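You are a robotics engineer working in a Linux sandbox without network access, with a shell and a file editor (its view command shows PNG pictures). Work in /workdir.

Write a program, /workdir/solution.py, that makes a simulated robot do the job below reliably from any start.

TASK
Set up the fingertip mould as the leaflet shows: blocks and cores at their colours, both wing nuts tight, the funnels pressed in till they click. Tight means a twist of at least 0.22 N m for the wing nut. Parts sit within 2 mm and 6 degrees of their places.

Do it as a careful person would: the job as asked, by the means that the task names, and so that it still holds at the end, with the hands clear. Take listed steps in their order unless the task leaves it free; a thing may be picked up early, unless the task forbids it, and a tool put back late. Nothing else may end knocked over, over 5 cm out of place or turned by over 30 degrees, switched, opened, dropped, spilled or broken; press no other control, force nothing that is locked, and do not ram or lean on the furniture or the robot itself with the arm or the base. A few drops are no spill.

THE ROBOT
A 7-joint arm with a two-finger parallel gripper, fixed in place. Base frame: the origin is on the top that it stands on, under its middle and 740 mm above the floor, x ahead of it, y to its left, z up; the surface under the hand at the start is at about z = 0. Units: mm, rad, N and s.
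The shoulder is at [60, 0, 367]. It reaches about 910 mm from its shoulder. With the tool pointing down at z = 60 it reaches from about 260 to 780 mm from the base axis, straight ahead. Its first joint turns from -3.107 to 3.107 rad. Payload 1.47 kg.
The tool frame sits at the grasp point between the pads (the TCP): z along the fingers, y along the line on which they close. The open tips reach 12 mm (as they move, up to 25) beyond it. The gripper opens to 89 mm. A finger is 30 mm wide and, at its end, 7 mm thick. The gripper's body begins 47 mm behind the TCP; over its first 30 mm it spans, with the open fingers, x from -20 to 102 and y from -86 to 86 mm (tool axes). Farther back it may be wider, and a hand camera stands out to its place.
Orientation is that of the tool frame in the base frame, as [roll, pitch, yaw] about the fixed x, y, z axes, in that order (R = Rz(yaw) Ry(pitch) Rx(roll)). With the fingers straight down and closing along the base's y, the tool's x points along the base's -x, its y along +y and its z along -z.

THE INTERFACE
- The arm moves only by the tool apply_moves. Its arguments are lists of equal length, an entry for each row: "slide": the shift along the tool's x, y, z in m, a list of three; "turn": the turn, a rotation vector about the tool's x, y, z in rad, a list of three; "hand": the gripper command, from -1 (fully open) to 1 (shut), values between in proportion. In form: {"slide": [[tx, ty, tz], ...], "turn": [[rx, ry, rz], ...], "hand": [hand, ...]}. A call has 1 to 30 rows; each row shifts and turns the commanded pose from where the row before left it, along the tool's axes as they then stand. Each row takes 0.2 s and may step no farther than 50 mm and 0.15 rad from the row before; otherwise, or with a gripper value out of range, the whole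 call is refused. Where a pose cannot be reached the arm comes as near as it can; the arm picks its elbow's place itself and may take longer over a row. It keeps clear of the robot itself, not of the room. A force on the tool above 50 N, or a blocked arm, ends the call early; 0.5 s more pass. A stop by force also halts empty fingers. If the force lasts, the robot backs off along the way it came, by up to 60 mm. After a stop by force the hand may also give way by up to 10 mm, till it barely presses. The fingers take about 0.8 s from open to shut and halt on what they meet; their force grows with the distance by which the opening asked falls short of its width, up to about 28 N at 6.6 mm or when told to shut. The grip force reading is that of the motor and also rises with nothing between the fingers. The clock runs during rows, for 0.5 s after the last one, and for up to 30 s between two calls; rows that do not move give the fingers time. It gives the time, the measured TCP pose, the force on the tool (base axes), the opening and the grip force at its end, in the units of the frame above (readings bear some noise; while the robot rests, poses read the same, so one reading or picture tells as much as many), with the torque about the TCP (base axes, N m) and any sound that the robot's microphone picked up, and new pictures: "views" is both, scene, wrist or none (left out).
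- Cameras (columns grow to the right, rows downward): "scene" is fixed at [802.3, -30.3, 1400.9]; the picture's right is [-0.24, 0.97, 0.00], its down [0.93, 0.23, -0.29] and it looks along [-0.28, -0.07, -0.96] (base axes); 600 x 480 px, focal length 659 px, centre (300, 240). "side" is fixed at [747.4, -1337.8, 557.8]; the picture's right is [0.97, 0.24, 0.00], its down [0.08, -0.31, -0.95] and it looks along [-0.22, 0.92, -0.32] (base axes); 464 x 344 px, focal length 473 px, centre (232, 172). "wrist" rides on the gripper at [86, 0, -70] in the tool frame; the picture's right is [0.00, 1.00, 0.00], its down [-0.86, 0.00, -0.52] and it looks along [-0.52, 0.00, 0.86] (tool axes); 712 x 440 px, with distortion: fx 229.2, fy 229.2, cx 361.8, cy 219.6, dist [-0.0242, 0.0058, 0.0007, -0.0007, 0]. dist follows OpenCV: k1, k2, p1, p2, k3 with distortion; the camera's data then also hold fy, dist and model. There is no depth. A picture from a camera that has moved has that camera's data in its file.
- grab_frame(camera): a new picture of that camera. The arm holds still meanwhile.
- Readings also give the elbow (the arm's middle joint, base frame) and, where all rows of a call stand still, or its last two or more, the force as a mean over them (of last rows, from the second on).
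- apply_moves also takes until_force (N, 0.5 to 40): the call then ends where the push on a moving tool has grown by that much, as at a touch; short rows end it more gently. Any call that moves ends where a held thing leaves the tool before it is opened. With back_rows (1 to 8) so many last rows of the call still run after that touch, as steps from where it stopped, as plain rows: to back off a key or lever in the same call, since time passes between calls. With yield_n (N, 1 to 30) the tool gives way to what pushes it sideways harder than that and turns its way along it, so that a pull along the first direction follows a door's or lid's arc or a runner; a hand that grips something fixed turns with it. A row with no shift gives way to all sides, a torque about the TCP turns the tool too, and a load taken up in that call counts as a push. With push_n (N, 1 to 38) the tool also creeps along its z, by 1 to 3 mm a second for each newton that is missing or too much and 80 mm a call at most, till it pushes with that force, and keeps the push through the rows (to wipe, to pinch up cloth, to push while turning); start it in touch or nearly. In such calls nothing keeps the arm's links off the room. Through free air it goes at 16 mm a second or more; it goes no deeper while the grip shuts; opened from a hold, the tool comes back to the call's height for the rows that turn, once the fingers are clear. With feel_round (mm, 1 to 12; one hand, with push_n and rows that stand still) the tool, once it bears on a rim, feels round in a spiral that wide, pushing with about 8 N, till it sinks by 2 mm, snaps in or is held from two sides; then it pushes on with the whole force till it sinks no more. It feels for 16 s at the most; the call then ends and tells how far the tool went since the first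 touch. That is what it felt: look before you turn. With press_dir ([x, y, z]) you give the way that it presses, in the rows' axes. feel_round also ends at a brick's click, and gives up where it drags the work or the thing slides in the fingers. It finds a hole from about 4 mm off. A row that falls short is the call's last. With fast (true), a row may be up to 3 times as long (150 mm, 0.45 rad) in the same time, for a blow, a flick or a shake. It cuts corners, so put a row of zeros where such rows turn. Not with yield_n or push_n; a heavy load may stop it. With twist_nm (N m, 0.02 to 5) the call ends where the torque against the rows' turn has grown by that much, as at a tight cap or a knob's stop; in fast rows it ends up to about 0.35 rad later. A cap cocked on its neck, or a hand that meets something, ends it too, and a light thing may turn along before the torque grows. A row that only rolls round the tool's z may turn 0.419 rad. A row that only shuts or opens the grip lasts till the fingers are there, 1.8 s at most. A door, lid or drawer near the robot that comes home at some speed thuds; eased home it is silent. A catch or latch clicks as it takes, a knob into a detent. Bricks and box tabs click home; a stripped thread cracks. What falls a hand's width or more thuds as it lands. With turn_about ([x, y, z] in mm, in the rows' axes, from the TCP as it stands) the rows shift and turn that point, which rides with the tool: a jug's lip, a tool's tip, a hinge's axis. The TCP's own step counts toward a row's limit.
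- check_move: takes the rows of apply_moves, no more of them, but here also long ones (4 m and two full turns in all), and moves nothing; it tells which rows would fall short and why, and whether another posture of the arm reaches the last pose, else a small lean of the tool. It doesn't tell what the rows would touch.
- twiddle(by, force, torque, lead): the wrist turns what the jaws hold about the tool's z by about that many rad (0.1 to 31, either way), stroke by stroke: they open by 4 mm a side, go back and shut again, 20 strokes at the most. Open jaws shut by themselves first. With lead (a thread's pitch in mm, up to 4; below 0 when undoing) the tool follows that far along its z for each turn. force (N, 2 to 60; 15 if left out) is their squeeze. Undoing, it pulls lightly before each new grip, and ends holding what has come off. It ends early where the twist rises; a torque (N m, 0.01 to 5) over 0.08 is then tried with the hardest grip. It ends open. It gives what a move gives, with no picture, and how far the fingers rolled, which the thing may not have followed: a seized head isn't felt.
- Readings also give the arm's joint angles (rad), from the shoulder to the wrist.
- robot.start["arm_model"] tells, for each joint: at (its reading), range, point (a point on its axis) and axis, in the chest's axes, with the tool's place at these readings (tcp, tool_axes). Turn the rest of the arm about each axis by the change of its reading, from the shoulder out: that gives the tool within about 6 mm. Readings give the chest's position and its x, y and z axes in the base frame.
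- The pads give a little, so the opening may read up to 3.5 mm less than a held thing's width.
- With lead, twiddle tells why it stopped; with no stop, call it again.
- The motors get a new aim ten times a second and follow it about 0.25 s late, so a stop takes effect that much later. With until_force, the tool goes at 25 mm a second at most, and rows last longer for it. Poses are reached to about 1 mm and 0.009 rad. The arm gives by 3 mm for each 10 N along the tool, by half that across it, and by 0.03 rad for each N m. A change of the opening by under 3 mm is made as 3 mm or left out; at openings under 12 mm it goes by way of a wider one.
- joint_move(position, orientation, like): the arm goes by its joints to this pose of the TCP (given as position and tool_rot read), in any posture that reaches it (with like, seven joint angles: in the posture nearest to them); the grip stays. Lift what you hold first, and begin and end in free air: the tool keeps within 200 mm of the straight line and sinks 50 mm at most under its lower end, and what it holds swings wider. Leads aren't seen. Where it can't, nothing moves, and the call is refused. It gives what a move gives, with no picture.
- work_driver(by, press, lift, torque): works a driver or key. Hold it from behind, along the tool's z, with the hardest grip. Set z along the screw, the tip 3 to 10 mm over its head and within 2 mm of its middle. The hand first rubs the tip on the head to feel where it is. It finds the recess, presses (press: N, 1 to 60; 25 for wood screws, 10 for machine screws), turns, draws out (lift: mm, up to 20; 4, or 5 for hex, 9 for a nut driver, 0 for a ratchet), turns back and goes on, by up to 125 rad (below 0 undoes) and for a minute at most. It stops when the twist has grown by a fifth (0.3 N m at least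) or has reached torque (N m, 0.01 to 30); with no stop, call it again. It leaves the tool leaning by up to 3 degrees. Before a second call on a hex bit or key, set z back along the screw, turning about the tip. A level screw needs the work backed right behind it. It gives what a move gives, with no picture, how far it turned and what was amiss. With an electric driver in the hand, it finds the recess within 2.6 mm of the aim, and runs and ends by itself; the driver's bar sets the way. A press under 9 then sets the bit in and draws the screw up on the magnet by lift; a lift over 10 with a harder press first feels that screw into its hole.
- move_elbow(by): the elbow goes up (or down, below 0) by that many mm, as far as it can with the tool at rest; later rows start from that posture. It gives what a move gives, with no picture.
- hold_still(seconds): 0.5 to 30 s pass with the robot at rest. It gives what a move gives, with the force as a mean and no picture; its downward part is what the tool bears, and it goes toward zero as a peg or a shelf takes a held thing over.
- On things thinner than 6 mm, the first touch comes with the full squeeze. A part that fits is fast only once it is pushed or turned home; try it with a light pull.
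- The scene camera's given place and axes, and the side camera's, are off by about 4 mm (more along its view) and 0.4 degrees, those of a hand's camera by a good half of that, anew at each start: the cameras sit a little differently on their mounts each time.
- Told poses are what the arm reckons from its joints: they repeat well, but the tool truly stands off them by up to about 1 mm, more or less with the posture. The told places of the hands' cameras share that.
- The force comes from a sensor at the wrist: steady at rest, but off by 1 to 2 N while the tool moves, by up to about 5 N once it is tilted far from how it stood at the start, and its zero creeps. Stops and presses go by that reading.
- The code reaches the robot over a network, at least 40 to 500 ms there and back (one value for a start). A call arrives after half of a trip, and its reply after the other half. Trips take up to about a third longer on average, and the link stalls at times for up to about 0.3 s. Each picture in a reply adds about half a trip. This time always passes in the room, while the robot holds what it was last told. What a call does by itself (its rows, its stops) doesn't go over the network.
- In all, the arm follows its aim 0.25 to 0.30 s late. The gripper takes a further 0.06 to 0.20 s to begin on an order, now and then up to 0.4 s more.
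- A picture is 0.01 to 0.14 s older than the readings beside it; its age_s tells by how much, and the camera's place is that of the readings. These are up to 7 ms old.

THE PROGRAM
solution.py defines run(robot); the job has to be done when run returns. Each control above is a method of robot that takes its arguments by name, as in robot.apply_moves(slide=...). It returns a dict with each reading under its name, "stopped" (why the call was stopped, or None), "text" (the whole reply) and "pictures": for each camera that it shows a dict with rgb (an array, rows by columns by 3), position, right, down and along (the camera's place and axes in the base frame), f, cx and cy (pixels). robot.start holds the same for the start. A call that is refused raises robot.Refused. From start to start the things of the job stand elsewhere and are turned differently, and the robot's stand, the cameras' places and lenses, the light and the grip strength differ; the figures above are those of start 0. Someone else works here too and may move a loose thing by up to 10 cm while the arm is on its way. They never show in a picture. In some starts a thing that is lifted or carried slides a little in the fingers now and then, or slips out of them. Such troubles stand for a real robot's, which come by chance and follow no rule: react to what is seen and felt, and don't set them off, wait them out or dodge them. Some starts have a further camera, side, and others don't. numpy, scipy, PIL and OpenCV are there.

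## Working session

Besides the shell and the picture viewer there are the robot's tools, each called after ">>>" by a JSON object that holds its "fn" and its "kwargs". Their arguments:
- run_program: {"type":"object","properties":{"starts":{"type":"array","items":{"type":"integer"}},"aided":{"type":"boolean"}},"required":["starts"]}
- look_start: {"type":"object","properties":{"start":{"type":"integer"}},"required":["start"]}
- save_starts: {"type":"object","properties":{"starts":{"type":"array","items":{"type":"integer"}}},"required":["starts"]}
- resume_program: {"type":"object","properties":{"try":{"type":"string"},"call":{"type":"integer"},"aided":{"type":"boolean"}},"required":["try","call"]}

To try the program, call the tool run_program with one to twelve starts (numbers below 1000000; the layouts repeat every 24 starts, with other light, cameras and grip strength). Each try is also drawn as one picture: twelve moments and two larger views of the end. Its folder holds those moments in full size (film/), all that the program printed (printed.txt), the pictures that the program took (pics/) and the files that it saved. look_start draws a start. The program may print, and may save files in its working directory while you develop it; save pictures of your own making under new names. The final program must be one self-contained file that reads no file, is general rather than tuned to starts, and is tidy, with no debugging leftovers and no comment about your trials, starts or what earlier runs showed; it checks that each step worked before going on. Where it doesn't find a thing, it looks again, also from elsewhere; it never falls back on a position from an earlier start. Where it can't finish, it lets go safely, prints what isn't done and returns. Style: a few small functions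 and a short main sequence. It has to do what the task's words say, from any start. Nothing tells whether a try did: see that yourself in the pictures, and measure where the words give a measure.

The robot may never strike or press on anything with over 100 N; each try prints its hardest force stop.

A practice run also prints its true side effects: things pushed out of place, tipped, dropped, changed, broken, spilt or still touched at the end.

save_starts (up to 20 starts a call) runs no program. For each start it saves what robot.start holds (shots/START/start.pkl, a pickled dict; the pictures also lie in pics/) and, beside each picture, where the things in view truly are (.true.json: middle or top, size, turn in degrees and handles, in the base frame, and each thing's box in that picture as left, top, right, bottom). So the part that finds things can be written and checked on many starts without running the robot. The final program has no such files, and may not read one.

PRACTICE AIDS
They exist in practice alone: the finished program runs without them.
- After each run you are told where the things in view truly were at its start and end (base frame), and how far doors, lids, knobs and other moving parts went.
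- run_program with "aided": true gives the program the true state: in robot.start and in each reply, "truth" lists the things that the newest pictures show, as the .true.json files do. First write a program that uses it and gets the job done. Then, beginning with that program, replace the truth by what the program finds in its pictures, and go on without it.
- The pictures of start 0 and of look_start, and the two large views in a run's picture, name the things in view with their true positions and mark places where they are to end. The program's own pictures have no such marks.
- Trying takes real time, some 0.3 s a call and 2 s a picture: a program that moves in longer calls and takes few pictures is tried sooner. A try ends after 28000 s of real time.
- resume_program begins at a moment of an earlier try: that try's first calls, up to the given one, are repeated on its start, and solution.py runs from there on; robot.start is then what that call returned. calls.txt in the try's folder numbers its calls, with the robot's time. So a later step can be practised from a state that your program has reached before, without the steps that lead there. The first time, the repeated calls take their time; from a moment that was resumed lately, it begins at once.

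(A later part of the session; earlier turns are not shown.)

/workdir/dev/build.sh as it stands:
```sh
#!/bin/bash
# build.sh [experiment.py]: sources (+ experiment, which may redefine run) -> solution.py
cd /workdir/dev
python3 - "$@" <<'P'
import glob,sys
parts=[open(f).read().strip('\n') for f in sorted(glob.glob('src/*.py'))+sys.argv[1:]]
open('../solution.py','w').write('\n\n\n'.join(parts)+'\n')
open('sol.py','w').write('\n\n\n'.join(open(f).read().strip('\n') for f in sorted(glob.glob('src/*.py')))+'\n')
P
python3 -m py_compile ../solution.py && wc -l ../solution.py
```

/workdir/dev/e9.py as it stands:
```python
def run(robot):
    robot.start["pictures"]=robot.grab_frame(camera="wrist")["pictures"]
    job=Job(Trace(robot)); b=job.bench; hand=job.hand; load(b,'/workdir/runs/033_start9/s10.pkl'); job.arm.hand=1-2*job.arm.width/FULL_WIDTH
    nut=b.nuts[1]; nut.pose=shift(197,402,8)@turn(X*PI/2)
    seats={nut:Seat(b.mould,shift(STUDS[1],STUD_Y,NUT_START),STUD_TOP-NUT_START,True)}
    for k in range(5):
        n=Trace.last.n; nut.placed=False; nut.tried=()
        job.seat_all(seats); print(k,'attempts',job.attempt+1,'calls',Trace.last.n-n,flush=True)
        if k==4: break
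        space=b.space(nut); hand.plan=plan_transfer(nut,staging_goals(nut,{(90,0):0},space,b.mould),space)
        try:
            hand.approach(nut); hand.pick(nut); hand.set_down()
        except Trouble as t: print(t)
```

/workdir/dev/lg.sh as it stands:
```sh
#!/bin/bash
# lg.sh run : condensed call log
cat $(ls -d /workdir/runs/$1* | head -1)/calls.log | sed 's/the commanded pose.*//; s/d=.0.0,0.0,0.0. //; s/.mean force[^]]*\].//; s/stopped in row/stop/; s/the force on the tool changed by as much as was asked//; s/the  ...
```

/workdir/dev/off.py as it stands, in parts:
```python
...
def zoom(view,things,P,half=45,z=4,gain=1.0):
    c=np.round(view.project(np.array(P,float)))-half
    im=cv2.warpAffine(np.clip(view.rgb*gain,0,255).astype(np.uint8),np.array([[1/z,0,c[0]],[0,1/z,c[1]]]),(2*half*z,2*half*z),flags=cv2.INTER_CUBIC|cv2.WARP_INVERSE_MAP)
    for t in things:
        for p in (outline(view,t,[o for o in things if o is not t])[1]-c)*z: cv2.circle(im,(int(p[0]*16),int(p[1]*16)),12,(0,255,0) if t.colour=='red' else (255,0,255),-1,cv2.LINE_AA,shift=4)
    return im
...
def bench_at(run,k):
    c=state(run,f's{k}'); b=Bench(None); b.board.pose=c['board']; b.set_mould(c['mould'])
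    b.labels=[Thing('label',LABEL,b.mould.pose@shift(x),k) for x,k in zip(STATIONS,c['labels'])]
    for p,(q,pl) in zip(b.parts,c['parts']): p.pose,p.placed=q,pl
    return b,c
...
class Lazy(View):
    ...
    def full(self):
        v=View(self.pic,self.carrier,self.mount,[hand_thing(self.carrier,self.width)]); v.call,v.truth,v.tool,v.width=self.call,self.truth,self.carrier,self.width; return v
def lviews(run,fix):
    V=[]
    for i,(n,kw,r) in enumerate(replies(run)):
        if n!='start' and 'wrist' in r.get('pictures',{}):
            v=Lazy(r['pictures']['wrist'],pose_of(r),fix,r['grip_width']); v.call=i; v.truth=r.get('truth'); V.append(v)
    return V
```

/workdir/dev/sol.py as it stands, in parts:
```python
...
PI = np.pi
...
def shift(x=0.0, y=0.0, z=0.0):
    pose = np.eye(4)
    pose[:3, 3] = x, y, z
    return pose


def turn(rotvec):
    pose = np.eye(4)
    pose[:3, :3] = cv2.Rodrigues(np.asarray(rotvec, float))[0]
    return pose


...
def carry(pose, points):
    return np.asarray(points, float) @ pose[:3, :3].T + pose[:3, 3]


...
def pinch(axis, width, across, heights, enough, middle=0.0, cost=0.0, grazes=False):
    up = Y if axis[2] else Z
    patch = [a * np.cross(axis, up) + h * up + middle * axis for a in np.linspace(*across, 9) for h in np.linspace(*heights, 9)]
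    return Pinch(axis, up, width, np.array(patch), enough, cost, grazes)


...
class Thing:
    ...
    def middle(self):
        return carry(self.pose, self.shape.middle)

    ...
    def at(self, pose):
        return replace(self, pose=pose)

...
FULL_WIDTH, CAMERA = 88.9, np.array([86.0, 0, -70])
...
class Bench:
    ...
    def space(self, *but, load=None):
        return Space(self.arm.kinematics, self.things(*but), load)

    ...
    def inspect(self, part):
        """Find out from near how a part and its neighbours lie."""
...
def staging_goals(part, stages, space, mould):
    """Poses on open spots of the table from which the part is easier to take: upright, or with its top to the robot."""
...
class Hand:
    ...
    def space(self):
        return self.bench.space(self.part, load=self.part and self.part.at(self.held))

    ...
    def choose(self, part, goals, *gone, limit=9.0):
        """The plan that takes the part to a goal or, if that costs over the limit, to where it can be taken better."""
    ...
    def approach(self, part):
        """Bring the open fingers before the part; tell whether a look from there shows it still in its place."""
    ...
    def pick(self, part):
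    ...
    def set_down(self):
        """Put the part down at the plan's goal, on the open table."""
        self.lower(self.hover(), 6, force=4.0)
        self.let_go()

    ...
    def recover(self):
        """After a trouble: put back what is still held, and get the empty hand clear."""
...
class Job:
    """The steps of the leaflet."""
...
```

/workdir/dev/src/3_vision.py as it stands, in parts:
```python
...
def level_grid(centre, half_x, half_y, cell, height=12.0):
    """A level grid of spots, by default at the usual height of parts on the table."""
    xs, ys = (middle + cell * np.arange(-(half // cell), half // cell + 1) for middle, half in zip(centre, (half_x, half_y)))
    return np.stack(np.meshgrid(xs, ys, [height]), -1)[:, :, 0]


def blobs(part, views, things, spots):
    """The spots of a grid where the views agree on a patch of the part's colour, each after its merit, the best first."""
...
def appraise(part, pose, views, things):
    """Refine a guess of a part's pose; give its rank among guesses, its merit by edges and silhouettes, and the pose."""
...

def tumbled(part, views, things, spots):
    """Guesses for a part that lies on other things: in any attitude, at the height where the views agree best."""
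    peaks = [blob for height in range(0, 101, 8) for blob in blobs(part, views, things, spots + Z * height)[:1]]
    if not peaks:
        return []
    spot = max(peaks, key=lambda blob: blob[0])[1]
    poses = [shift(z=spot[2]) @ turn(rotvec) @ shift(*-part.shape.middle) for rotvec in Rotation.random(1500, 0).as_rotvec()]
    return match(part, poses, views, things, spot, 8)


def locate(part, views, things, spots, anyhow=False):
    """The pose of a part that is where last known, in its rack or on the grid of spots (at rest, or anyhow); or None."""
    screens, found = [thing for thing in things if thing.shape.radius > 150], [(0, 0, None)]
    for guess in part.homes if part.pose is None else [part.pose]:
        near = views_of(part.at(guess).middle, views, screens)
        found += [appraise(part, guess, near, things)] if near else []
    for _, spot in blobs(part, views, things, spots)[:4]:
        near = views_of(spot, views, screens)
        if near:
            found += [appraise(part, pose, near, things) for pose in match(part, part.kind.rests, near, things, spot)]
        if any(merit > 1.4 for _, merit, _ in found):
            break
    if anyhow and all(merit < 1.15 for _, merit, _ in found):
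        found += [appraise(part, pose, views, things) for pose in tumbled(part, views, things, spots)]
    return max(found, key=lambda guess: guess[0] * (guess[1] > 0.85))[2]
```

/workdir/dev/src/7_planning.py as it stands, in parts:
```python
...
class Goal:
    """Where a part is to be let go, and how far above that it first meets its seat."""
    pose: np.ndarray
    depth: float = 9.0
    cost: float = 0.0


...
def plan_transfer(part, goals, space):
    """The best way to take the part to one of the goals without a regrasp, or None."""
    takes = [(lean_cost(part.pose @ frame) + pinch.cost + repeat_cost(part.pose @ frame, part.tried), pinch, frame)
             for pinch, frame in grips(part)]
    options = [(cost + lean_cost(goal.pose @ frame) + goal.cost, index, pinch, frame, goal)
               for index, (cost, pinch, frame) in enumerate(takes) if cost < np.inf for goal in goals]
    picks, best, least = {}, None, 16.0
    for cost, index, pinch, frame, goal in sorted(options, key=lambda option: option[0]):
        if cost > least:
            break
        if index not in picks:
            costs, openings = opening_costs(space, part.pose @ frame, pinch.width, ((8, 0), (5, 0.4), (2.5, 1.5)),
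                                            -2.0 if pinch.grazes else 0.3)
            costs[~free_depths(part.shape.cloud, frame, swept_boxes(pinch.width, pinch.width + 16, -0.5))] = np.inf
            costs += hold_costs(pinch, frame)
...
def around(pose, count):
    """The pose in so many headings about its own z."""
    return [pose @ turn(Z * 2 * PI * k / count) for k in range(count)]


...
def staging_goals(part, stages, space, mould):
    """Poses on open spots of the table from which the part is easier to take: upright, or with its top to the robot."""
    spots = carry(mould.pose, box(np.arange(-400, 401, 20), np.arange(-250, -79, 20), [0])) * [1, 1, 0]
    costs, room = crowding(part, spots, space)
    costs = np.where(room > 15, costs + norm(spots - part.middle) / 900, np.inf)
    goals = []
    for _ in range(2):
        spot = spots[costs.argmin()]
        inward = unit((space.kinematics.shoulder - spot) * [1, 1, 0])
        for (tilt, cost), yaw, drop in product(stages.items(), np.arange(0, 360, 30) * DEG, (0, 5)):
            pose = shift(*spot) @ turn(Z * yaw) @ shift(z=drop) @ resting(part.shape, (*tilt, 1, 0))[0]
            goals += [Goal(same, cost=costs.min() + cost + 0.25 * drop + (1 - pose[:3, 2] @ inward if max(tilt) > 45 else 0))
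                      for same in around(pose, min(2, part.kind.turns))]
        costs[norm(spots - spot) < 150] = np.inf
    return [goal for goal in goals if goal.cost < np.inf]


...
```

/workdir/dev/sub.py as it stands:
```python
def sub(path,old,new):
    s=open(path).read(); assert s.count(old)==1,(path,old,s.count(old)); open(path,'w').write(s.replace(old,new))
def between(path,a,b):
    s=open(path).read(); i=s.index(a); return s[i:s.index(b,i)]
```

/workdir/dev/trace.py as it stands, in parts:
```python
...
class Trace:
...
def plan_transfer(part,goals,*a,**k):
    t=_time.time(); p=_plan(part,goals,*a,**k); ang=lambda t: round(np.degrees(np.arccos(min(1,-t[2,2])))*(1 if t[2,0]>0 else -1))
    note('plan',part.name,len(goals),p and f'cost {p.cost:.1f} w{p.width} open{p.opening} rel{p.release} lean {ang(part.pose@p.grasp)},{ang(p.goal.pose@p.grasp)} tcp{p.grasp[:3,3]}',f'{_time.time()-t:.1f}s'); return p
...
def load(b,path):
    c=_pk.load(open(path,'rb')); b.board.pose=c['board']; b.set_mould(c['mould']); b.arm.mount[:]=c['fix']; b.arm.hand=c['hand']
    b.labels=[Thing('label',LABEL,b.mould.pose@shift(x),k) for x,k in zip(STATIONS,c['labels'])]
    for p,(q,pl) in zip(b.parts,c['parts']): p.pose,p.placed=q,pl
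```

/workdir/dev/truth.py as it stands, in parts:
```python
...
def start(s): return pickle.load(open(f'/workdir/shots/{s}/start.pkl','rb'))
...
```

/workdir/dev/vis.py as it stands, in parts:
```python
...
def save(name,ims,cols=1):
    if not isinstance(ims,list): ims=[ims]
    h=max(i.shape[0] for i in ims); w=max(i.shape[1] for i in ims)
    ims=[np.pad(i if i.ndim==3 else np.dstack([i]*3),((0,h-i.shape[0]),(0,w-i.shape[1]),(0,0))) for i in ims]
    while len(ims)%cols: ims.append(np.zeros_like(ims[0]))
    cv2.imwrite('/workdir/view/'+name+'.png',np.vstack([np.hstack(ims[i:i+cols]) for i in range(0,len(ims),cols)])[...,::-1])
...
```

```bash
cd /workdir/dev; ./lg.sh 038 | grep -v "^[0-9]* joint" | grep -v "h=[-0-9.]* -> .*\[\]$" | cut -c1-150 | head -75
```

```text
  # locate wing nut None
  # locate wing nut None
  # locate wing nut None
  # locate wing nut (([ 396.65, -288.51,    8.3 ]), 90)
  # locate wing nut (([ 397.4 , -287.62,    8.3 ]), 90)
  # fit funnel 0.1 [-3.09  0.67  0.11] [-0.2   0.01 -0.98]
  # locate funnel (([ 382.66, -195.13,   11.38]), 81)
  # fit funnel 0.7 [-0.63  0.34 -0.87] [-0.04  0.67  0.32]
  # plan wing nut 12 cost 8.1 w38.3 open54.3 rel48.3 lean 60,-30 tcp[ 5.02 15.91 29.4 ] 1.1s
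  # fit wing nut 0.75 [-0.32 -0.07 -0.14] [-0.15  0.25 -0.19]
31 n=1 d=[-0.2,-0.1,19.7] h=-0.22 -> [344.2,-289.4,44.5] [-0.1,0.7,0.2] [-0.11,0.1,-0.05] 54.1 
32 until_force=6 n=5 d=[0,0,40] h=-0.22 -> [366.3,-288.4,32.4] [-0.4,0.5,0.3] [-0.1,0.1,-0.04] 54.1 ["stop 5: ; 
34 n=5 d=[0,0,-60] h=-0.22 -> [314.8,-289.7,62] [-0.2,0.5,0.2] [-0.09,0.1,-0.04] 54.1 
  # locate wing nut (([ 397.47, -287.95,    8.3 ]), 90)
  # fit funnel 0.68 [ 0.06 -0.01  0.06] [ 0.03 -0.21  0.29]
  # fit funnel 0.7 [ 0.61  0.07 -0.12] [-0.29 -0.15 -0.65]
  # plan wing nut 12 cost 8.2 w38.3 open54.3 rel48.3 lean 30,-60 tcp[ 6.06 19.24 16.6 ] 1.4s
  # fit wing nut 0.84 [-0.22 -0.05 -0.04] [ 0.06 -0.09  0.22]
48 n=1 d=[-0.2,0.1,19.9] h=-0.22 -> [371.9,-289.2,63.5] [-0.3,0.5,0.2] [-0.1,0.02,-0.01] 54.1 
49 until_force=6 n=6 d=[0,0,40] h=-0.22 -> [391.6,-288.2,28.1] [-0.4,0.9,0.3] [-0.14,0.02,-0.05] 54.1 
  # fit load 0.58 [-0.29  0.07  0.41] [ 0.05  0.36 -0.07]
  # fit load 0.7 [-1.55  0.06  1.71] [ 0.17  2.22 -0.06]
52 until_force=20 n=5 d=[22.5,0,-39] h=1.0 -> [391,-287.6,73] [-0.2,1.1,-0.1] [-0.16,0.02,-0.06] 38.8 
  # fit load 0.49 [0.02 0.15 0.03] [-0.  0. -0.]
  # fit load 0.5 [0.32 0.2  0.24] [-0.34 -4.61 -0.04]
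  # fit mould 0.79 [-0.15 -0.02 -0.09] [ 0.02 -0.03  0.04]
58 n=1 d=[7.2,0.1,3.8] h=1.0 -> [318.7,-44.4,110.9] [-0.3,0.4,-0.5] [-0.02,0.02,0.02] 38.4 
59 until_force=10.0 n=1 d=[4.4,0,2.3] h=1.0 -> [319,-44.5,106.3] [-0.7,0.9,-0.5] [-0.07,-0.02,0.02] 38.4 
60 until_force=6.0 n=7 d=[8.6,0,4.5] h=1.0 -> [316.1,-47,97.3] [-1.5,-0.7,0.9] [0.11,-0.11,-0.37] 22.8 ['stop 7: the held thing left the tool; 
62 n=5 d=[0,0,-60] h=-0.22 -> [352.3,-85.6,124.7] [-0.2,0.6,-0.4] [-0.02,0.03,0.04] 54.4 
  # locate wing nut (([302.52, -22.98,  84.72]), 105)
  # fit funnel 0.59 [-0.25 -0.13  0.06] [-0.1   0.71  0.3 ]
  # plan wing nut 12 None 0.0s
  # plan wing nut 384 None 0.1s
  # plan wing nut 96 None 3.6s
  # locate wing nut (([303.2 , -33.21,  84.78]), 104)
  # fit funnel 0.6 [-0.04  0.04  0.2 ] [ 0.17 -0.4   0.  ]
  # plan wing nut 12 None 0.0s
  # plan wing nut 384 None 0.1s
  # plan wing nut 96 cost 7.0 w21.8 open37.8 rel31.8 lean -31,60 tcp[-11.09  15.64  10.9 ] 3.4s
  # fit wing nut 0.36 [-0.4  -0.35 -0.06] [-0.11  0.02 -1.65]
  # locate wing nut (([302.5 , -34.43,  84.54]), 94)
  # fit funnel 0.63 [ 0.21 -0.11  0.21] [0.21 0.64 0.26]
  # plan wing nut 12 None 0.0s
  # plan wing nut 384 None 0.1s
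  # plan wing nut 96 None 0.5s
88 until_force=7.0 n=11 d=[0,0,60] h=1.0 -> [301.2,-40.4,139.2] [-0.5,1.1,0.3] [-0.14,-0.1,0.05] 0.0 
89 until_force=3.0 n=9 d=[0,3.4,12.6] h=1.0 -> [301.1,-40.4,126.4] [-1,0.7,0.5] [-0.11,-0.08,0.04] 0.0 
90 n=1 d=[0,0.2,0.8] h=1.0 -> [300.5,-40.5,125.2] [-2.8,1.6,1.6] [-0.09,-0.12,0.04] 0.0 
91 until_force=15 n=12 d=[-24.7,23.9,-6.4] h=1.0 -> [300.8,-45.8,123.1] [-1.9,-0.3,0.5] [-0.11,-0.06,0.05] 0.0 ["stop 6: ; 
92 n=1 d=[0,-3.1,-11.6] h=1.0 -> [300.9,-45.5,135] [-0.7,1.2,0.2] [-0.15,-0.12,0.06] 0.0 
93 n=2 d=[0,0,-60] h=1.0 -> [317.4,-45.8,192.6] [-0.3,0.8,0.3] [-0.1,-0.07,0.04] 0.0 
  # locate wing nut (([303.99, -32.57,  85.07]), 108)
  # fit funnel 0.59 [-0.15 -0.06 -0.71] [-0.04  0.49 -0.27]
  # plan wing nut 12 None 0.0s
  # plan wing nut 384 None 0.1s
  # plan wing nut 96 cost 11.2 w21.8 open37.8 rel31.8 lean -33,60 tcp[-13.56  19.37  10.9 ] 6.7s
  # fit wing nut 0.37 [-0.24 -0.08 -0.05] [-0.08 -0.01 -0.48]
  # locate wing nut (([302.29, -33.79,  84.79]), 99)
  # fit funnel 0.69 [0.08 0.01 0.31] [ 0.24 -0.29  0.26]
  # plan wing nut 12 None 0.0s
  # plan wing nut 384 None 0.1s
  # plan wing nut 96 None 0.5s
112 until_force=7.0 n=11 d=[0,0,60] h=1.0 -> [297.8,-45.8,140.2] [0,1.2,0.8] [-0.12,-0.04,0.05] 0.0 
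113 until_force=3.0 n=9 d=[3.4,0,12.6] h=1.0 -> [298.3,-45.6,129.7] [-0.2,1.2,1.3] [-0.12,-0.06,0.04] 0.0 ["stop 9: ; 
114 n=1 d=[0.3,0,1.2] h=1.0 -> [298.7,-46.1,129.6] [0.6,2.4,2.6] [-0.05,-0.11,0.04] 0.0 
115 until_force=15 n=12 d=[29.3,17.5,-7.8] h=1.0 -> [333,-46.1,127.8] [-0.4,1.2,0.4] [-0.14,-0.08,0.04] 0.0 
116 n=1 d=[-3.1,0,-11.6] h=1.0 -> [332.5,-46.1,140] [0,0.9,0.3] [-0.09,-0.03,0.03] 0.0 
117 n=3 d=[0,0,-60] h=1.0 -> [346.1,-37.7,198] [-0.4,1.3,0.9] [-0.14,-0.1,0.05] 0.0 
  # locate wing nut (([302.97, -33.08,  84.73]), 105)
  # fit funnel 0.61 [-0.08  0.13  0.15] [ 0.28 -0.14 -0.16]
  # plan wing nut 12 None 0.0s
  # plan wing nut 384 None 0.1s
  # plan wing nut 96 cost 10.2 w21.8 open37.8 rel31.8 lean -35,60 tcp[-12.96 -14.41  10.9 ] 6.1s
  # fit wing nut 0.4 [-0.18  0.53 -0.04] [-0.   -0.02 -0.19]
```

```bash
cd /workdir/dev; ./lg.sh 038 | sed -n '/^57 /,/^69 /p' | cut -c1-200; cat > t9.py <<'E'
from off import *
b,c=bench_at('033_start9',10)
V=lviews('038',c['fix']); print([v.call for v in V][:30])
ims=[]
for v in V:
    if v.call in (51,57,64,66,68,70):
        v=v.full(); print(v.call,[(t['centre'],t.get('tilt'),t.get('yaw',t.get('turn'))) for t in (v.truth or []) if 'nut' in t['name']])
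        ims.append(zoom(v,[],[303,-28,88] if v.call>55 else [397,-288,8],50,4))
vis.save(np.vstack([np.hstack(ims[:3]),np.hstack((ims[3:]+ims)[:3])]))
E
python3 t9.py
```

```text
57 n=1 h=1.0 -> [318.6,-44.2,119.2] [-0.2,0.4,-0.4] [-0.04,0.02,0.03] 38.4 []
  # fit load 0.49 [0.02 0.15 0.03] [-0.  0. -0.]
  # fit load 0.5 [0.32 0.2  0.24] [-0.34 -4.61 -0.04]
  # fit mould 0.79 [-0.15 -0.02 -0.09] [ 0.02 -0.03  0.04]
58 n=1 d=[7.2,0.1,3.8] h=1.0 -> [318.7,-44.4,110.9] [-0.3,0.4,-0.5] [-0.02,0.02,0.02] 38.4 
59 until_force=10.0 n=1 d=[4.4,0,2.3] h=1.0 -> [319,-44.5,106.3] [-0.7,0.9,-0.5] [-0.07,-0.02,0.02] 38.4 
60 until_force=6.0 n=7 d=[8.6,0,4.5] h=1.0 -> [316.1,-47,97.3] [-1.5,-0.7,0.9] [0.11,-0.11,-0.37] 22.8 ['stop 7: the held thing left the tool; 
61 n=1 h=-0.22 -> [316.5,-46.6,97.3] [-0.3,0.3,-0.2] [-0.01,0.01,0] 54.4 []
62 n=5 d=[0,0,-60] h=-0.22 -> [352.3,-85.6,124.7] [-0.2,0.6,-0.4] [-0.02,0.03,0.04] 54.4 
63 joint  -> [311.3,-35.7,171.7] [-0.6,0.5,-0.2] [-0.04,-0.07,0.01] 54.4 
64 n=1 h=-0.22 -> [311.7,-36,171.7] [-0.2,0.7,0.1] [-0.09,-0.03,0.04] 54.4 []
65 joint  -> [307.4,-18.7,171.5] [-0.7,0.5,0.2] [-0.02,-0.11,0.06] 54.4 
66 n=1 h=-0.22 -> [307.3,-19,171.4] [-0.6,0.5,0] [-0.04,-0.09,0.06] 54.4 []
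67 joint  -> [301.3,-106.9,144.3] [-0.2,0.8,-0.6] [-0.11,-0.02,0.01] 54.4 
68 n=1 h=-0.22 -> [301.3,-107,144.7] [-0.6,0.6,-0.2] [-0.08,-0.07,-0.02] 54.4 []
  # locate wing nut (([302.52, -22.98,  84.72]), 105)
  # fit funnel 0.59 [-0.25 -0.13  0.06] [-0.1   0.71  0.3 ]
  # plan wing nut 12 None 0.0s
  # plan wing nut 384 None 0.1s
  # plan wing nut 96 None 3.6s
69 joint  -> [313.7,-16.6,171.3] [-0.3,0.7,0.1] [-0.05,-0.06,0.05] 54.4 
[2, 4, 6, 8, 10, 12, 14, 16, 18, 20, 22, 24, 30, 39, 41, 43, 47, 51, 57, 64, 66, 68, 70, 72, 75, 78, 80, 82, 85, 95]
51 [([303.0, 188.0, 92.0], 0, -150.0), ([398.0, -288.0, 8.0], 90, 93.0)]
57 [([303.0, 188.0, 92.0], 0, -150.0), ([305.0, -29.0, 114.0], 2, 61.0)]
64 [([303.0, 188.0, 92.0], 0, -150.0), ([303.0, -28.0, 92.0], 0, 91.0)]
66 [([303.0, 188.0, 92.0], 0, -150.0), ([303.0, -28.0, 92.0], 0, 91.0)]
68 [([303.0, 188.0, 92.0], 0, -150.0), ([303.0, -28.0, 92.0], 0, 91.0)]
70 [([303.0, 188.0, 92.0], 0, -150.0), ([303.0, -28.0, 92.0], 0, 91.0)]Traceback (most recent call last):
  File "/workdir/dev/t9.py", line 9, in <module>
    vis.save(np.vstack([np.hstack(ims[:3]),np.hstack((ims[3:]+ims)[:3])]))
    ~~~~~~~~^^^^^^^^^^^^^^^^^^^^^^^^^^^^^^^^^^^^^^^^^^^^^^^^^^^^^^^^^^^^^^
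TypeError: save() missing 1 required positional argument: 'ims'
```

```bash
cd /workdir/dev; grep -n "def save" -A8 vis.py; sed -i 's/^vis.save.*/vis.save("a",ims,3)/' t9.py; python3 t9.py >/dev/null; ls -la ../view | tail -3
```

```text
25:def save(name,ims,cols=1):
26-    if not isinstance(ims,list): ims=[ims]
27-    h=max(i.shape[0] for i in ims); w=max(i.shape[1] for i in ims)
28-    ims=[np.pad(i if i.ndim==3 else np.dstack([i]*3),((0,h-i.shape[0]),(0,w-i.shape[1]),(0,0))) for i in ims]
29-    while len(ims)%cols: ims.append(np.zeros_like(ims[0]))
30-    cv2.imwrite('/workdir/view/'+name+'.png',np.vstack([np.hstack(ims[i:i+cols]) for i in range(0,len(ims),cols)])[...,::-1])
31-def crop(c,P,half,z):
32-    u,v=proj(c,P); im=cv2.getRectSubPix(c['rgb'],(2*half,2*half),(float(u),float(v)))
33-    return cv2.resize(im,None,fx=z,fy=z,interpolation=cv2.INTER_CUBIC)
-rw-r--r-- 1 agent agent 2692404 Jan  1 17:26 m1.png
-rw-r--r-- 1 agent agent 2654452 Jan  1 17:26 m2.png
-rw-r--r-- 1 agent agent 2460262 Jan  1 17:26 m3.png
```

View /workdir/view/a.png

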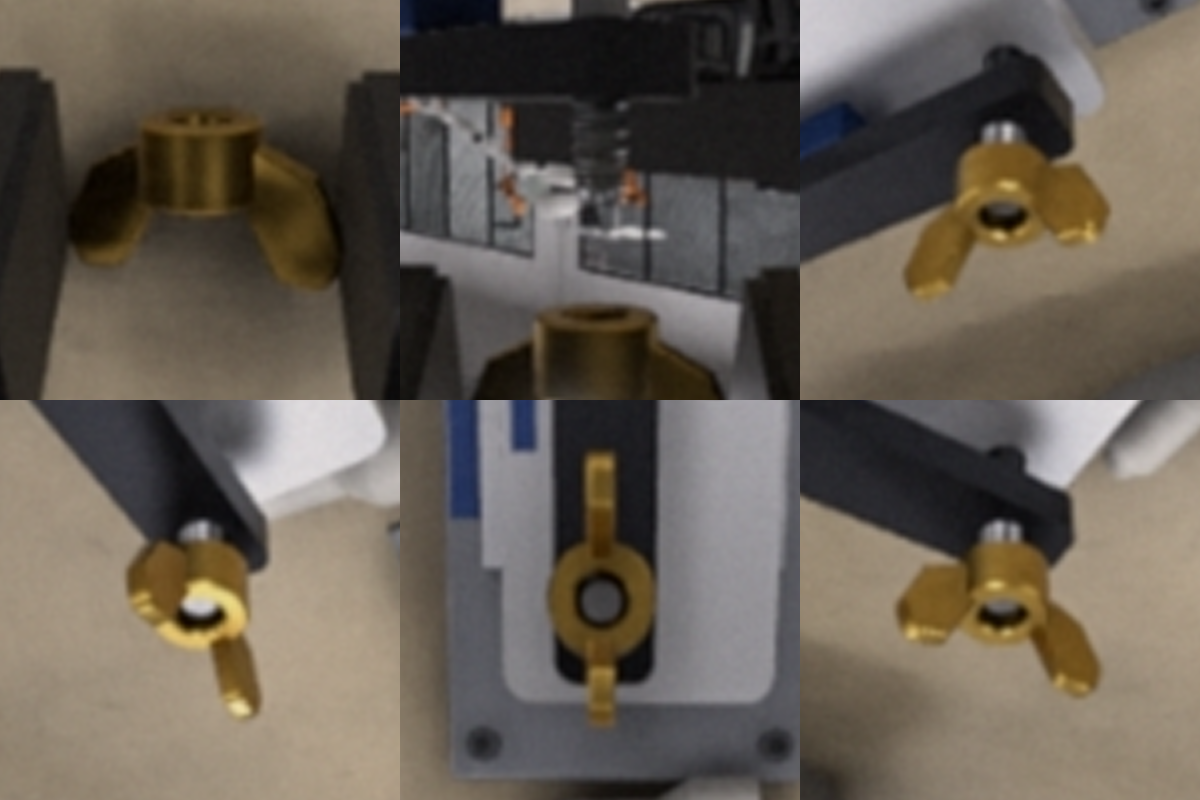

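```bash
cd /workdir/dev
python3 - <<'E'
from sub import *
p='src/3_vision.py'
sub(p,between(p,'def tumbled(','def locate('),'''def tumbled(part, views, things, spots):
    """Guesses for a part that lies on other things: in any attitude, about as high as the views agree best."""
    peaks = [blob for height in range(0, 101, 8) for blob in blobs(part, views, things, spots + Z * height)[:1]]
    if not peaks:
        return []
    spot, random = max(peaks, key=lambda blob: blob[0])[1], np.random.default_rng(0)

    def lifted(pose, rise):
        return shift(*Z * (spot[2] + rise) - carry(pose, part.shape.middle)) @ pose

    poses = [lifted(turn(rotvec), random.normal(0, 4)) for rotvec in Rotation.random(1500, 0).as_rotvec()]
    poses += [lifted(rest, rise) for rest in part.kind.rests for rise in range(-12, 13, 4)]
    poses = [lifted(turn(random.normal(0, 0.15 * spread, 3)) @ pose, part.at(pose).middle[2] - spot[2] + random.normal(0, 4 * spread))
             for pose in match(part, poses, views, things, spot, 12) for spread in [0] + [1] * 80]
    return match(part, poses, views, things, spot, 8)


''')
p='src/7_planning.py'
sub(p,'''    """Where a part is to be let go, and how far above that it first meets its seat."""
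    pose: np.ndarray
    depth: float = 9.0
    cost: float = 0.0
''','''    """Where a part is to be let go, how far above that it first meets its seat, and whether a loose hold will do."""
    pose: np.ndarray
    depth: float = 9.0
    cost: float = 0.0
    rough: bool = False
''')
sub(p,'''if cost < np.inf for goal in goals]''','''if cost < np.inf
               for goal in goals if goal.rough or not pinch.grazes]''')
sub(p,'''            goals += [Goal(same, cost=costs.min() + cost + 0.25 * drop + (1 - pose[:3, 2] @ inward if max(tilt) > 45 else 0))
                      for same in around(pose, min(2, part.kind.turns))]
''','''            cost += costs.min() + 0.25 * drop + (1 - pose[:3, 2] @ inward if max(tilt) > 45 else 0)
            goals += [Goal(same, cost=cost, rough=True) for same in around(pose, min(2, part.kind.turns))]
''')
E
./build.sh; cat > t9.py <<'E'
from off import *
import time
b,c=bench_at('033_start9',10)
V={v.call:v for v in lviews('038',c['fix'])}
nut=b.nuts[1]
for calls in ((64,66,68),(70,72,75),(78,80,82)):
    views=[V[k].full() for k in calls]; things=b.things(nut); spots=level_grid((305,-28),200,200,4)
    t=time.time(); G=tumbled(nut,views,things,spots); print(calls,round(time.time()-t,1))
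    for g in G[:4]:
        r,m,p=appraise(nut,g,views,things); print('  ',nut.at(g).middle,round(np.degrees(np.arccos(g[2,2]))),'->',round(r,2),round(m,2),nut.at(p).middle,round(np.degrees(np.arccos(p[2,2]))))
E
python3 t9.py; ./lg.sh 033_start20 | awk '/===== 6/,0' | grep "locate.*core " | head -8; ./lg.sh 033_start20 | awk '/===== 6/,0' | grep -n "TROUBLE" | head -3
```

```text
1712 ../solution.py
(64, 66, 68) 6.7
   [302.39  -28.     90.948] 2 -> 3.35 1.38 [303.053 -28.14   91.816] 0
(70, 72, 75) 6.6
   [302.39  -28.17   90.948] 2 -> 3.35 1.38 [302.823 -28.153  91.515] 1
   [302.39  -28.17   91.258] 18 -> 3.38 1.39 [302.978 -28.065  91.614] 1
(78, 80, 82) 6.7
   [302.39  -28.     90.948] 2 -> 3.3 1.33 [302.945 -27.963  91.841] 1
   [302.39  -28.     90.816] 5 -> 3.3 1.34 [302.943 -27.959  91.837] 1
   [301.    -23.83   83.896] 116 -> 2.76 0.89 [302.547 -22.778  84.69 ] 110
   [302.39  -28.     91.258] 18 -> 3.3 1.34 [302.927 -27.918  91.9  ] 2
  # locate yellow core (([490.16, 356.35,  21.  ]), 0)
  # locate yellow core (([299.47,  80.03,  44.75]), 3)
  # locate yellow core (([299.72,  80.49,  43.8 ]), 3)
  # locate yellow core (([298.78,  80.39,  43.42]), 4)
  # locate yellow core (([299.05,  79.69,  42.8 ]), 1)
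  # locate yellow core (([298.75,  79.88,  43.18]), 3)
  # locate yellow core (([299.25,  80.2 ,  43.08]), 3)
  # locate yellow core (([299.54,  79.94,  43.29]), 2)
151:  # TROUBLE the arm was stopped on its way (the force on the tool passed its limit at 50 N (the readings are from after the stop); 
411:  # TROUBLE gave up on the yellow core
```

```bash
cd /workdir/dev; sed -i 's/shift(197,402,8)/shift(397,-288,8)/; s/range(5)/range(6)/; s/k==4/k==5/' e9.py; ./build.sh trace.py e9.py
```

```text
1777 ../solution.py
```

>>> {"fn": "resume_program", "kwargs": {"try": "033_start9", "call": 375, "aided": true}}

```text
start 9: the program ran to its end; ended at 1106 s after 154 calls; force stops 0; side effects: none; picture: runs/039_start9/film.png
truly, at the start (base frame, mm): cavity block middle [191.0, 327.0, 18.0], turned -118.0 degrees; finger core middle [288.0, 269.0, 21.0], turned -107.0 degrees; cavity block middle [266.0, 388.0, 18.0], turned -95.0 degrees; finger core middle [386.0, 439.0, 21.0], turned -110.0 degrees; cavity block middle [171.0, 159.0, 18.0], turned -52.0 degrees; finger core middle [355.0, 352.0, 21.0], turned 105.0 degrees; core plate middle [425.0, 280.0, 16.0], turned -90.0 degrees; keeper bar middle [425.0, -120.0, 17.0], turned -90.0 degrees; wing nut middle [216.0, -133.0, 9.0], turned -46.0 degrees; wing nut middle [277.0, -342.0, 9.0], turned -11.0 degrees; pouring funnel middle [314.0, -73.0, 11.0], turned 90.0 degrees; pouring funnel middle [396.0, -193.0, 11.0], turned -8.0 degrees; pouring funnel middle [296.0, -285.0, 12.0], turned -80.0 degrees; leaflet middle [575.0, 110.0, 133.0], turned -93.0 degrees
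truly, at the end (base frame, mm): cavity block middle [310.0, 140.0, 26.0], turned 90.0 degrees; finger core middle [303.0, 140.0, 43.0], turned -90.0 degrees; cavity block middle [310.0, 80.0, 26.0], turned 90.0 degrees; cavity block middle [310.0, 20.0, 26.0], turned -90.0 degrees; core plate middle [310.0, 80.0, 48.0], turned -90.0 degrees; keeper bar middle [303.0, 80.0, 69.0], turned 90.0 degrees; wing nut middle [303.0, 188.0, 92.0], turned -150.0 degrees; wing nut middle [303.0, -28.0, 92.0], turned 90.0 degrees; pouring funnel middle [314.0, -73.0, 11.0], turned 90.0 degrees; pouring funnel middle [383.0, -195.0, 11.0], turned 175.0 degrees; pouring funnel middle [296.0, -285.0, 12.0], turned -80.0 degrees; leaflet middle [575.0, 110.0, 133.0], turned -93.0 degrees
0 attempts 2 calls 47
it is caught
1 attempts 1 calls 13
it is caught
2 attempts 1 calls 14
it is caught
3 attempts 1 calls 13
it is caught
4 attempts 1 calls 13
it is caught
5 attempts 1 calls 13
```

```bash
cd /workdir/dev; ./lg.sh 039 | grep -v "^[0-9]* joint" | grep -v "h=[-0-9.]* -> .*\[\]$" | cut -c1-170 | head -64
```

```text
  # locate wing nut (([ 397.1 , -287.71,    8.3 ]), 90)
  # fit funnel 0.17 [-3.27 -1.89 -0.5 ] [ 1.17 -0.45 -0.14]
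  # locate funnel (([ 382.65, -195.22,   11.38]), 81)
  # fit funnel 0.61 [-0.71  0.5  -0.4 ] [ 0.23  0.04 -0.06]
  # plan wing nut 12 None 0.1s
  # plan wing nut 384 cost 6.8 w38.3 open54.3 rel48.3 lean 0,60 tcp[ 4.67 14.8  24.5 ] 12.0s
  # fit wing nut 0.85 [ 0.4  -0.22 -0.11] [-0.02  0.08 -0.17]
12 n=1 d=[-0.4,-0.2,20] h=-0.22 -> [384.2,-287.9,63.9] [-0.5,0.7,0.5] [-0.09,-0.05,0.01] 54.1 
13 until_force=6 n=6 d=[0,0,40] h=-0.22 -> [383.4,-288.4,23.9] [-0.6,0.3,0.3] [-0.04,-0.07,0.02] 54.1 
  # fit load 0.8 [-0.04 -0.01  0.09] [ 0.16  0.02 -0.18]
  # fit load 0.8 [-0.3   0.01  0.27] [ 0.32 -0.37 -0.39]
16 until_force=20 n=5 d=[0,0,-45] h=1.0 -> [382.9,-287.9,69] [-0.3,0,-0.2] [0.01,-0.03,0.01] 38.4 
  # fit load 0.74 [ 0.01 -0.06  0.05] [ 0.  0. -0.]
  # fit load 0.9 [-1.55 -0.04  1.45] [ 0.06 -0.07 -0.1 ]
22 until_force=8.0 n=3 d=[-14.6,-3,8.1] h=1.0 -> [165.6,-325.3,41.2] [-0.2,0.1,-0.3] [0.01,-0.02,0.01] 38.4 
23 until_force=4.0 n=6 d=[-7.2,-1.3,4.3] h=1.0 -> [165,-324.6,33.4] [-0.2,0.9,3.4] [0.05,0,0] 38.4 
25 n=4 d=[0,0,-60] h=-0.09 -> [214.4,-342.5,62.7] [-0.4,0.2,0.1] [-0.01,-0.05,0.01] 47.9 
  # locate wing nut (([ 168.95, -319.55,   10.9 ]), 0)
  # fit funnel 0.77 [-0.57 -0.83  0.35] [-0.04 -0.01  0.19]
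  # plan wing nut 12 cost 1.0 w39.2 open55.2 rel49.2 lean -7,-8 tcp[ 0.   -1.49 27.83] 4.1s
  # fit wing nut 0.92 [ 0.4  -0.2  -0.01] [ 0.05  0.1  -0.04]
35 n=1 d=[0.4,0.3,20] h=-0.24 -> [175.8,-318.7,67.4] [-0.6,0.6,0.1] [-0.08,-0.09,0.03] 55.1 
36 until_force=6 n=5 d=[0,0,40] h=-0.24 -> [170.5,-319.5,27.3] [-0.6,0.3,0.2] [-0.04,-0.1,0.02] 55.1 
  # fit load 0.75 [-0.14  0.06  0.01] [ 0.1  -0.49 -0.1 ]
  # fit load 0.76 [-0.14  0.04  0.  ] [ 0.15 -0.79 -0.21]
39 until_force=20 n=5 d=[-5.9,0,-44.6] h=1.0 -> [171.2,-319.6,73.3] [-0.6,0.6,-0.3] [-0.08,-0.09,0.02] 39.1 
  # fit load 0.76 [-0.01  0.07 -0.02] [0. 0. 0.]
  # fit load 0.76 [ 0.08  0.09 -0.14] [0.1  0.45 0.1 ]
  # fit mould 0.9 [-0.01  0.14 -0.06] [0.02 0.01 0.04]
42 n=1 d=[1.1,-0.1,8] h=1.0 -> [304.5,-28.1,123.9] [-0.5,0.7,-0.2] [-0.1,-0.06,0.03] 39.1 
43 until_force=10.0 n=1 d=[0.7,0,5] h=1.0 -> [304.7,-28.1,118.6] [-0.8,0.4,0.1] [-0.04,-0.11,0.02] 39.1 
44 until_force=6.0 n=7 d=[1.3,0,9.6] h=1.0 -> [304.4,-27.8,108.8] [-0.7,0.7,0.3] [-0.06,-0.05,0.04] 39.1 ["stop 7: ; 
46 n=5 d=[0,0,-60] h=-0.11 -> [312.4,-28.4,168.1] [-0.8,0.3,0.2] [-0.04,-0.11,0.02] 49.3 
  # fit wing nut 0.83 [ 0.71 -0.02 -0.14] [-0.05  0.01  0.07]
  # plan wing nut 96 cost 4.9 w39.2 open55.2 rel49.2 lean -45,45 tcp[  0.   -16.57  24.58] 9.5s
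  # fit wing nut 0.8 [ 0.1  -0.18  0.43] [-0.01 -0.23  0.04]
51 n=1 d=[-0.5,0.1,19.6] h=-0.24 -> [347.5,-27.8,134.7] [-0.3,0.4,-0.1] [-0.01,-0.04,0.04] 55.1 
52 until_force=6 n=5 d=[0,0,40] h=-0.24 -> [319.6,-28,106.6] [0.3,0.2,-0.2] [0,0.02,0.03] 55.1 
  # fit load 0.64 [0.5  0.01 0.53] [ 0.01  0.58 -0.02]
  # fit load 0.67 [ 1.14 -0.    0.77] [-0.07  6.17  0.1 ]
55 until_force=20 n=5 d=[-31.7,0,-31.9] h=1.0 -> [322.1,-28.2,110.7] [2.5,0.3,10] [-0.03,0.03,0.06] 39.1 ["stop 2: ; 
56 until_force=20 n=5 d=[-31.7,0,-31.9] h=1.0 -> [319.7,-28,151.8] [-0.4,0.2,-0.5] [0.01,-0.04,0.02] 39.1 
  # fit load 0.03 [-0.08 -0.04 -0.06] [-0. -0.  0.]
  # fit load 0.73 [-0.97  0.03 -2.39] [ 0.04  0.3  -0.03]
59 until_force=8.0 n=8 d=[29.3,-0.1,30.7] h=1.0 t=[-0,-0,0] -> [318.5,-28,109.6] [-0.5,0.6,0] [-0.03,-0.11,0.06] 39.1 
60 until_force=4.0 n=6 d=[6,0,6] h=1.0 -> [318.5,-28,103.7] [-0.5,0.6,0.2] [-0.02,-0.02,0.06] 39.1 ["stop 6: ; 
62 n=4 d=[0,0,-60] h=-0.11 -> [360.8,-27.8,146.4] [-0.5,0,0] [0.03,-0.08,0.01] 49.3 
  # locate wing nut (([302.83, -27.98,  91.64]), 1)
  # fit funnel 0.59 [-0.25  0.18  0.22] [0.23 0.55 0.25]
  # plan wing nut 96 cost 4.9 w39.2 open55.2 rel49.2 lean -45,45 tcp[  0.   -16.57  24.58] 9.3s
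  # fit wing nut 0.81 [1.16 0.03 0.3 ] [-0.03 -0.22 -0.04]
72 n=1 d=[0.4,0,19] h=-0.24 -> [349.2,-28.3,134.9] [-0.4,0.6,0.3] [-0.03,-0.09,0.07] 55.1 
73 until_force=6 n=6 d=[0,0,40] h=-0.24 -> [320.2,-27.6,105.8] [-0.1,0.6,-0.1] [-0.04,-0.04,0.08] 55.1 
  # fit load 0.58 [0.11 0.02 0.2 ] [ 0.01  0.57 -0.01]
  # fit load 0.74 [0.93 0.1  0.6 ] [-0.    7.64 -0.09]
76 until_force=20 n=5 d=[-31.7,0,-31.9] h=1.0 -> [322.9,-28.2,110.1] [2.1,0.3,9.4] [-0.04,0.06,0.09] 39.1 ["stop 2: ; 
77 until_force=20 n=5 d=[-31.7,0,-31.9] h=1.0 -> [320.4,-27.5,151.6] [-0.3,0.5,-0.5] [-0.02,-0.04,0.05] 39.1 
  # fit load 0.02 [-0.01 -0.02 -0.01] [-0. -0.  0.]
  # fit load 0.75 [-2.22 -0.03 -2.59] [ 0.06 -4.87  0.  ]
80 until_force=8.0 n=7 d=[31.3,-0.1,27.9] h=1.0 t=[-0,0.08,0] -> [321.2,-27.6,109] [-0.3,0.4,-0.1] [-0.01,-0.08,0.04] 39.1 
81 until_force=4.0 n=6 d=[6.3,0,5.7] h=1.0 -> [320.1,-28,102.4] [-0.7,0.5,-2.4] [-0.04,-0.06,0.08] 39.1 ["stop 6: ; 
83 n=5 d=[0,0,-60] h=-0.11 -> [364.6,-27.4,143.6] [-0.5,0.4,0.1] [-0.02,-0.09,0.05] 49.3 
  # locate wing nut (([302.89, -27.93,  91.41]), 1)
  # fit funnel 0.58 [ 0.07 -0.2  -0.36] [ 0.21 -0.17  0.09]
```

```bash
cd /workdir/dev; cat > e9.py <<'E'
def run(robot):
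    robot.start["pictures"]=robot.grab_frame(camera="wrist")["pictures"]
    job=Job(Trace(robot)); b=job.bench; hand=job.hand; load(b,'/workdir/runs/033_start9/s10.pkl'); job.arm.hand=1-2*job.arm.width/FULL_WIDTH
    nut=b.nuts[1]; nut.pose=shift(397,-288,8)@turn(X*PI/2)
    for k in range(13):
        try:
            hand.recover(); b.inspect(nut); nut.tried=(); space=b.space(nut); up=nut.pose[2,2]>.9
            hand.plan=plan_transfer(nut,staging_goals(nut,{(90,0):0},space,b.mould),space) if up else hand.choose(nut,[])
            print(k,'tilt',round(np.degrees(np.arccos(min(1,nut.pose[2,2])))),'roll',round(np.degrees(np.arcsin(nut.pose[2,0]))),hand.plan.width,round(hand.plan.cost,1),'goal tilt',round(np.degrees(np.arccos(min(1,hand.plan.goal.pose[2,2])))),flush=True)
            if hand.approach(nut): hand.pick(nut); hand.set_down()
        except Trouble as t: print(t)
E
./build.sh trace.py e9.py
```

```text
1775 ../solution.py
```

>>> {"fn": "resume_program", "kwargs": {"try": "033_start9", "call": 375, "aided": true}}

```text
start 9: the program crashed; ended at 1396 s after 279 calls; force stops 0; side effects: none; picture: runs/040_start9/film.png
truly, at the start (base frame, mm): cavity block middle [191.0, 327.0, 18.0], turned -118.0 degrees; finger core middle [288.0, 269.0, 21.0], turned -107.0 degrees; cavity block middle [266.0, 388.0, 18.0], turned -95.0 degrees; finger core middle [386.0, 439.0, 21.0], turned -110.0 degrees; cavity block middle [171.0, 159.0, 18.0], turned -52.0 degrees; finger core middle [355.0, 352.0, 21.0], turned 105.0 degrees; core plate middle [425.0, 280.0, 16.0], turned -90.0 degrees; keeper bar middle [425.0, -120.0, 17.0], turned -90.0 degrees; wing nut middle [216.0, -133.0, 9.0], turned -46.0 degrees; wing nut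 middle [277.0, -342.0, 9.0], turned -11.0 degrees; pouring funnel middle [314.0, -73.0, 11.0], turned 90.0 degrees; pouring funnel middle [396.0, -193.0, 11.0], turned -8.0 degrees; pouring funnel middle [296.0, -285.0, 12.0], turned -80.0 degrees; leaflet middle [575.0, 110.0, 133.0], turned -93.0 degrees
truly, at the end (base frame, mm): cavity block middle [310.0, 140.0, 26.0], turned 90.0 degrees; finger core middle [303.0, 140.0, 43.0], turned -90.0 degrees; cavity block middle [310.0, 80.0, 26.0], turned 90.0 degrees; cavity block middle [310.0, 20.0, 26.0], turned -90.0 degrees; core plate middle [310.0, 80.0, 48.0], turned -90.0 degrees; keeper bar middle [303.0, 80.0, 69.0], turned 90.0 degrees; wing nut middle [303.0, 188.0, 92.0], turned -150.0 degrees; wing nut middle [163.0, -314.0, 7.0], turned -31.0 degrees; pouring funnel middle [314.0, -73.0, 11.0], turned 90.0 degrees; pouring funnel middle [383.0, -195.0, 11.0], turned 175.0 degrees; pouring funnel middle [296.0, -285.0, 12.0], turned -80.0 degrees
0 tilt 90 roll 18 38.3 6.8 goal tilt 32
1 tilt 0 roll 0 39.2 6.2 goal tilt 90
2 tilt 118 roll 0 39.2 5.8 goal tilt 90
3 tilt 90 roll -18 38.3 6.6 goal tilt 32
the part slipped out of the fingers
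4 tilt 90 roll 18 38.3 6.6 goal tilt 32
5 tilt 0 roll 0 39.2 6.2 goal tilt 90
6 tilt 118 roll 0 39.2 5.8 goal tilt 90
7 tilt 90 roll -18 38.3 6.6 goal tilt 32
8 tilt 0 roll 0 39.2 6.2 goal tilt 90
9 tilt 115 roll 1 39.2 6.8 goal tilt 90
10 tilt 90 roll -18 38.3 6.6 goal tilt 32
11 tilt 0 roll 0 39.2 6.2 goal tilt 90
Traceback (most recent call last):
  File "solution.py", line 1773, in run
    print(k,'tilt',round(np.degrees(np.arccos(min(1,nut.pose[2,2])))),'roll',round(np.degrees(np.arcsin(nut.pose[2,0]))),hand.plan.width,round(hand.plan.cost,1),'goal tilt',round(np.degrees(np.arccos(min(1,hand.plan.goal.pose[2,2])))),flush=True)
                                                                                                                         ^^^^^^^^^^^^^^^
AttributeError: 'NoneType' object has no attribute 'width'
```

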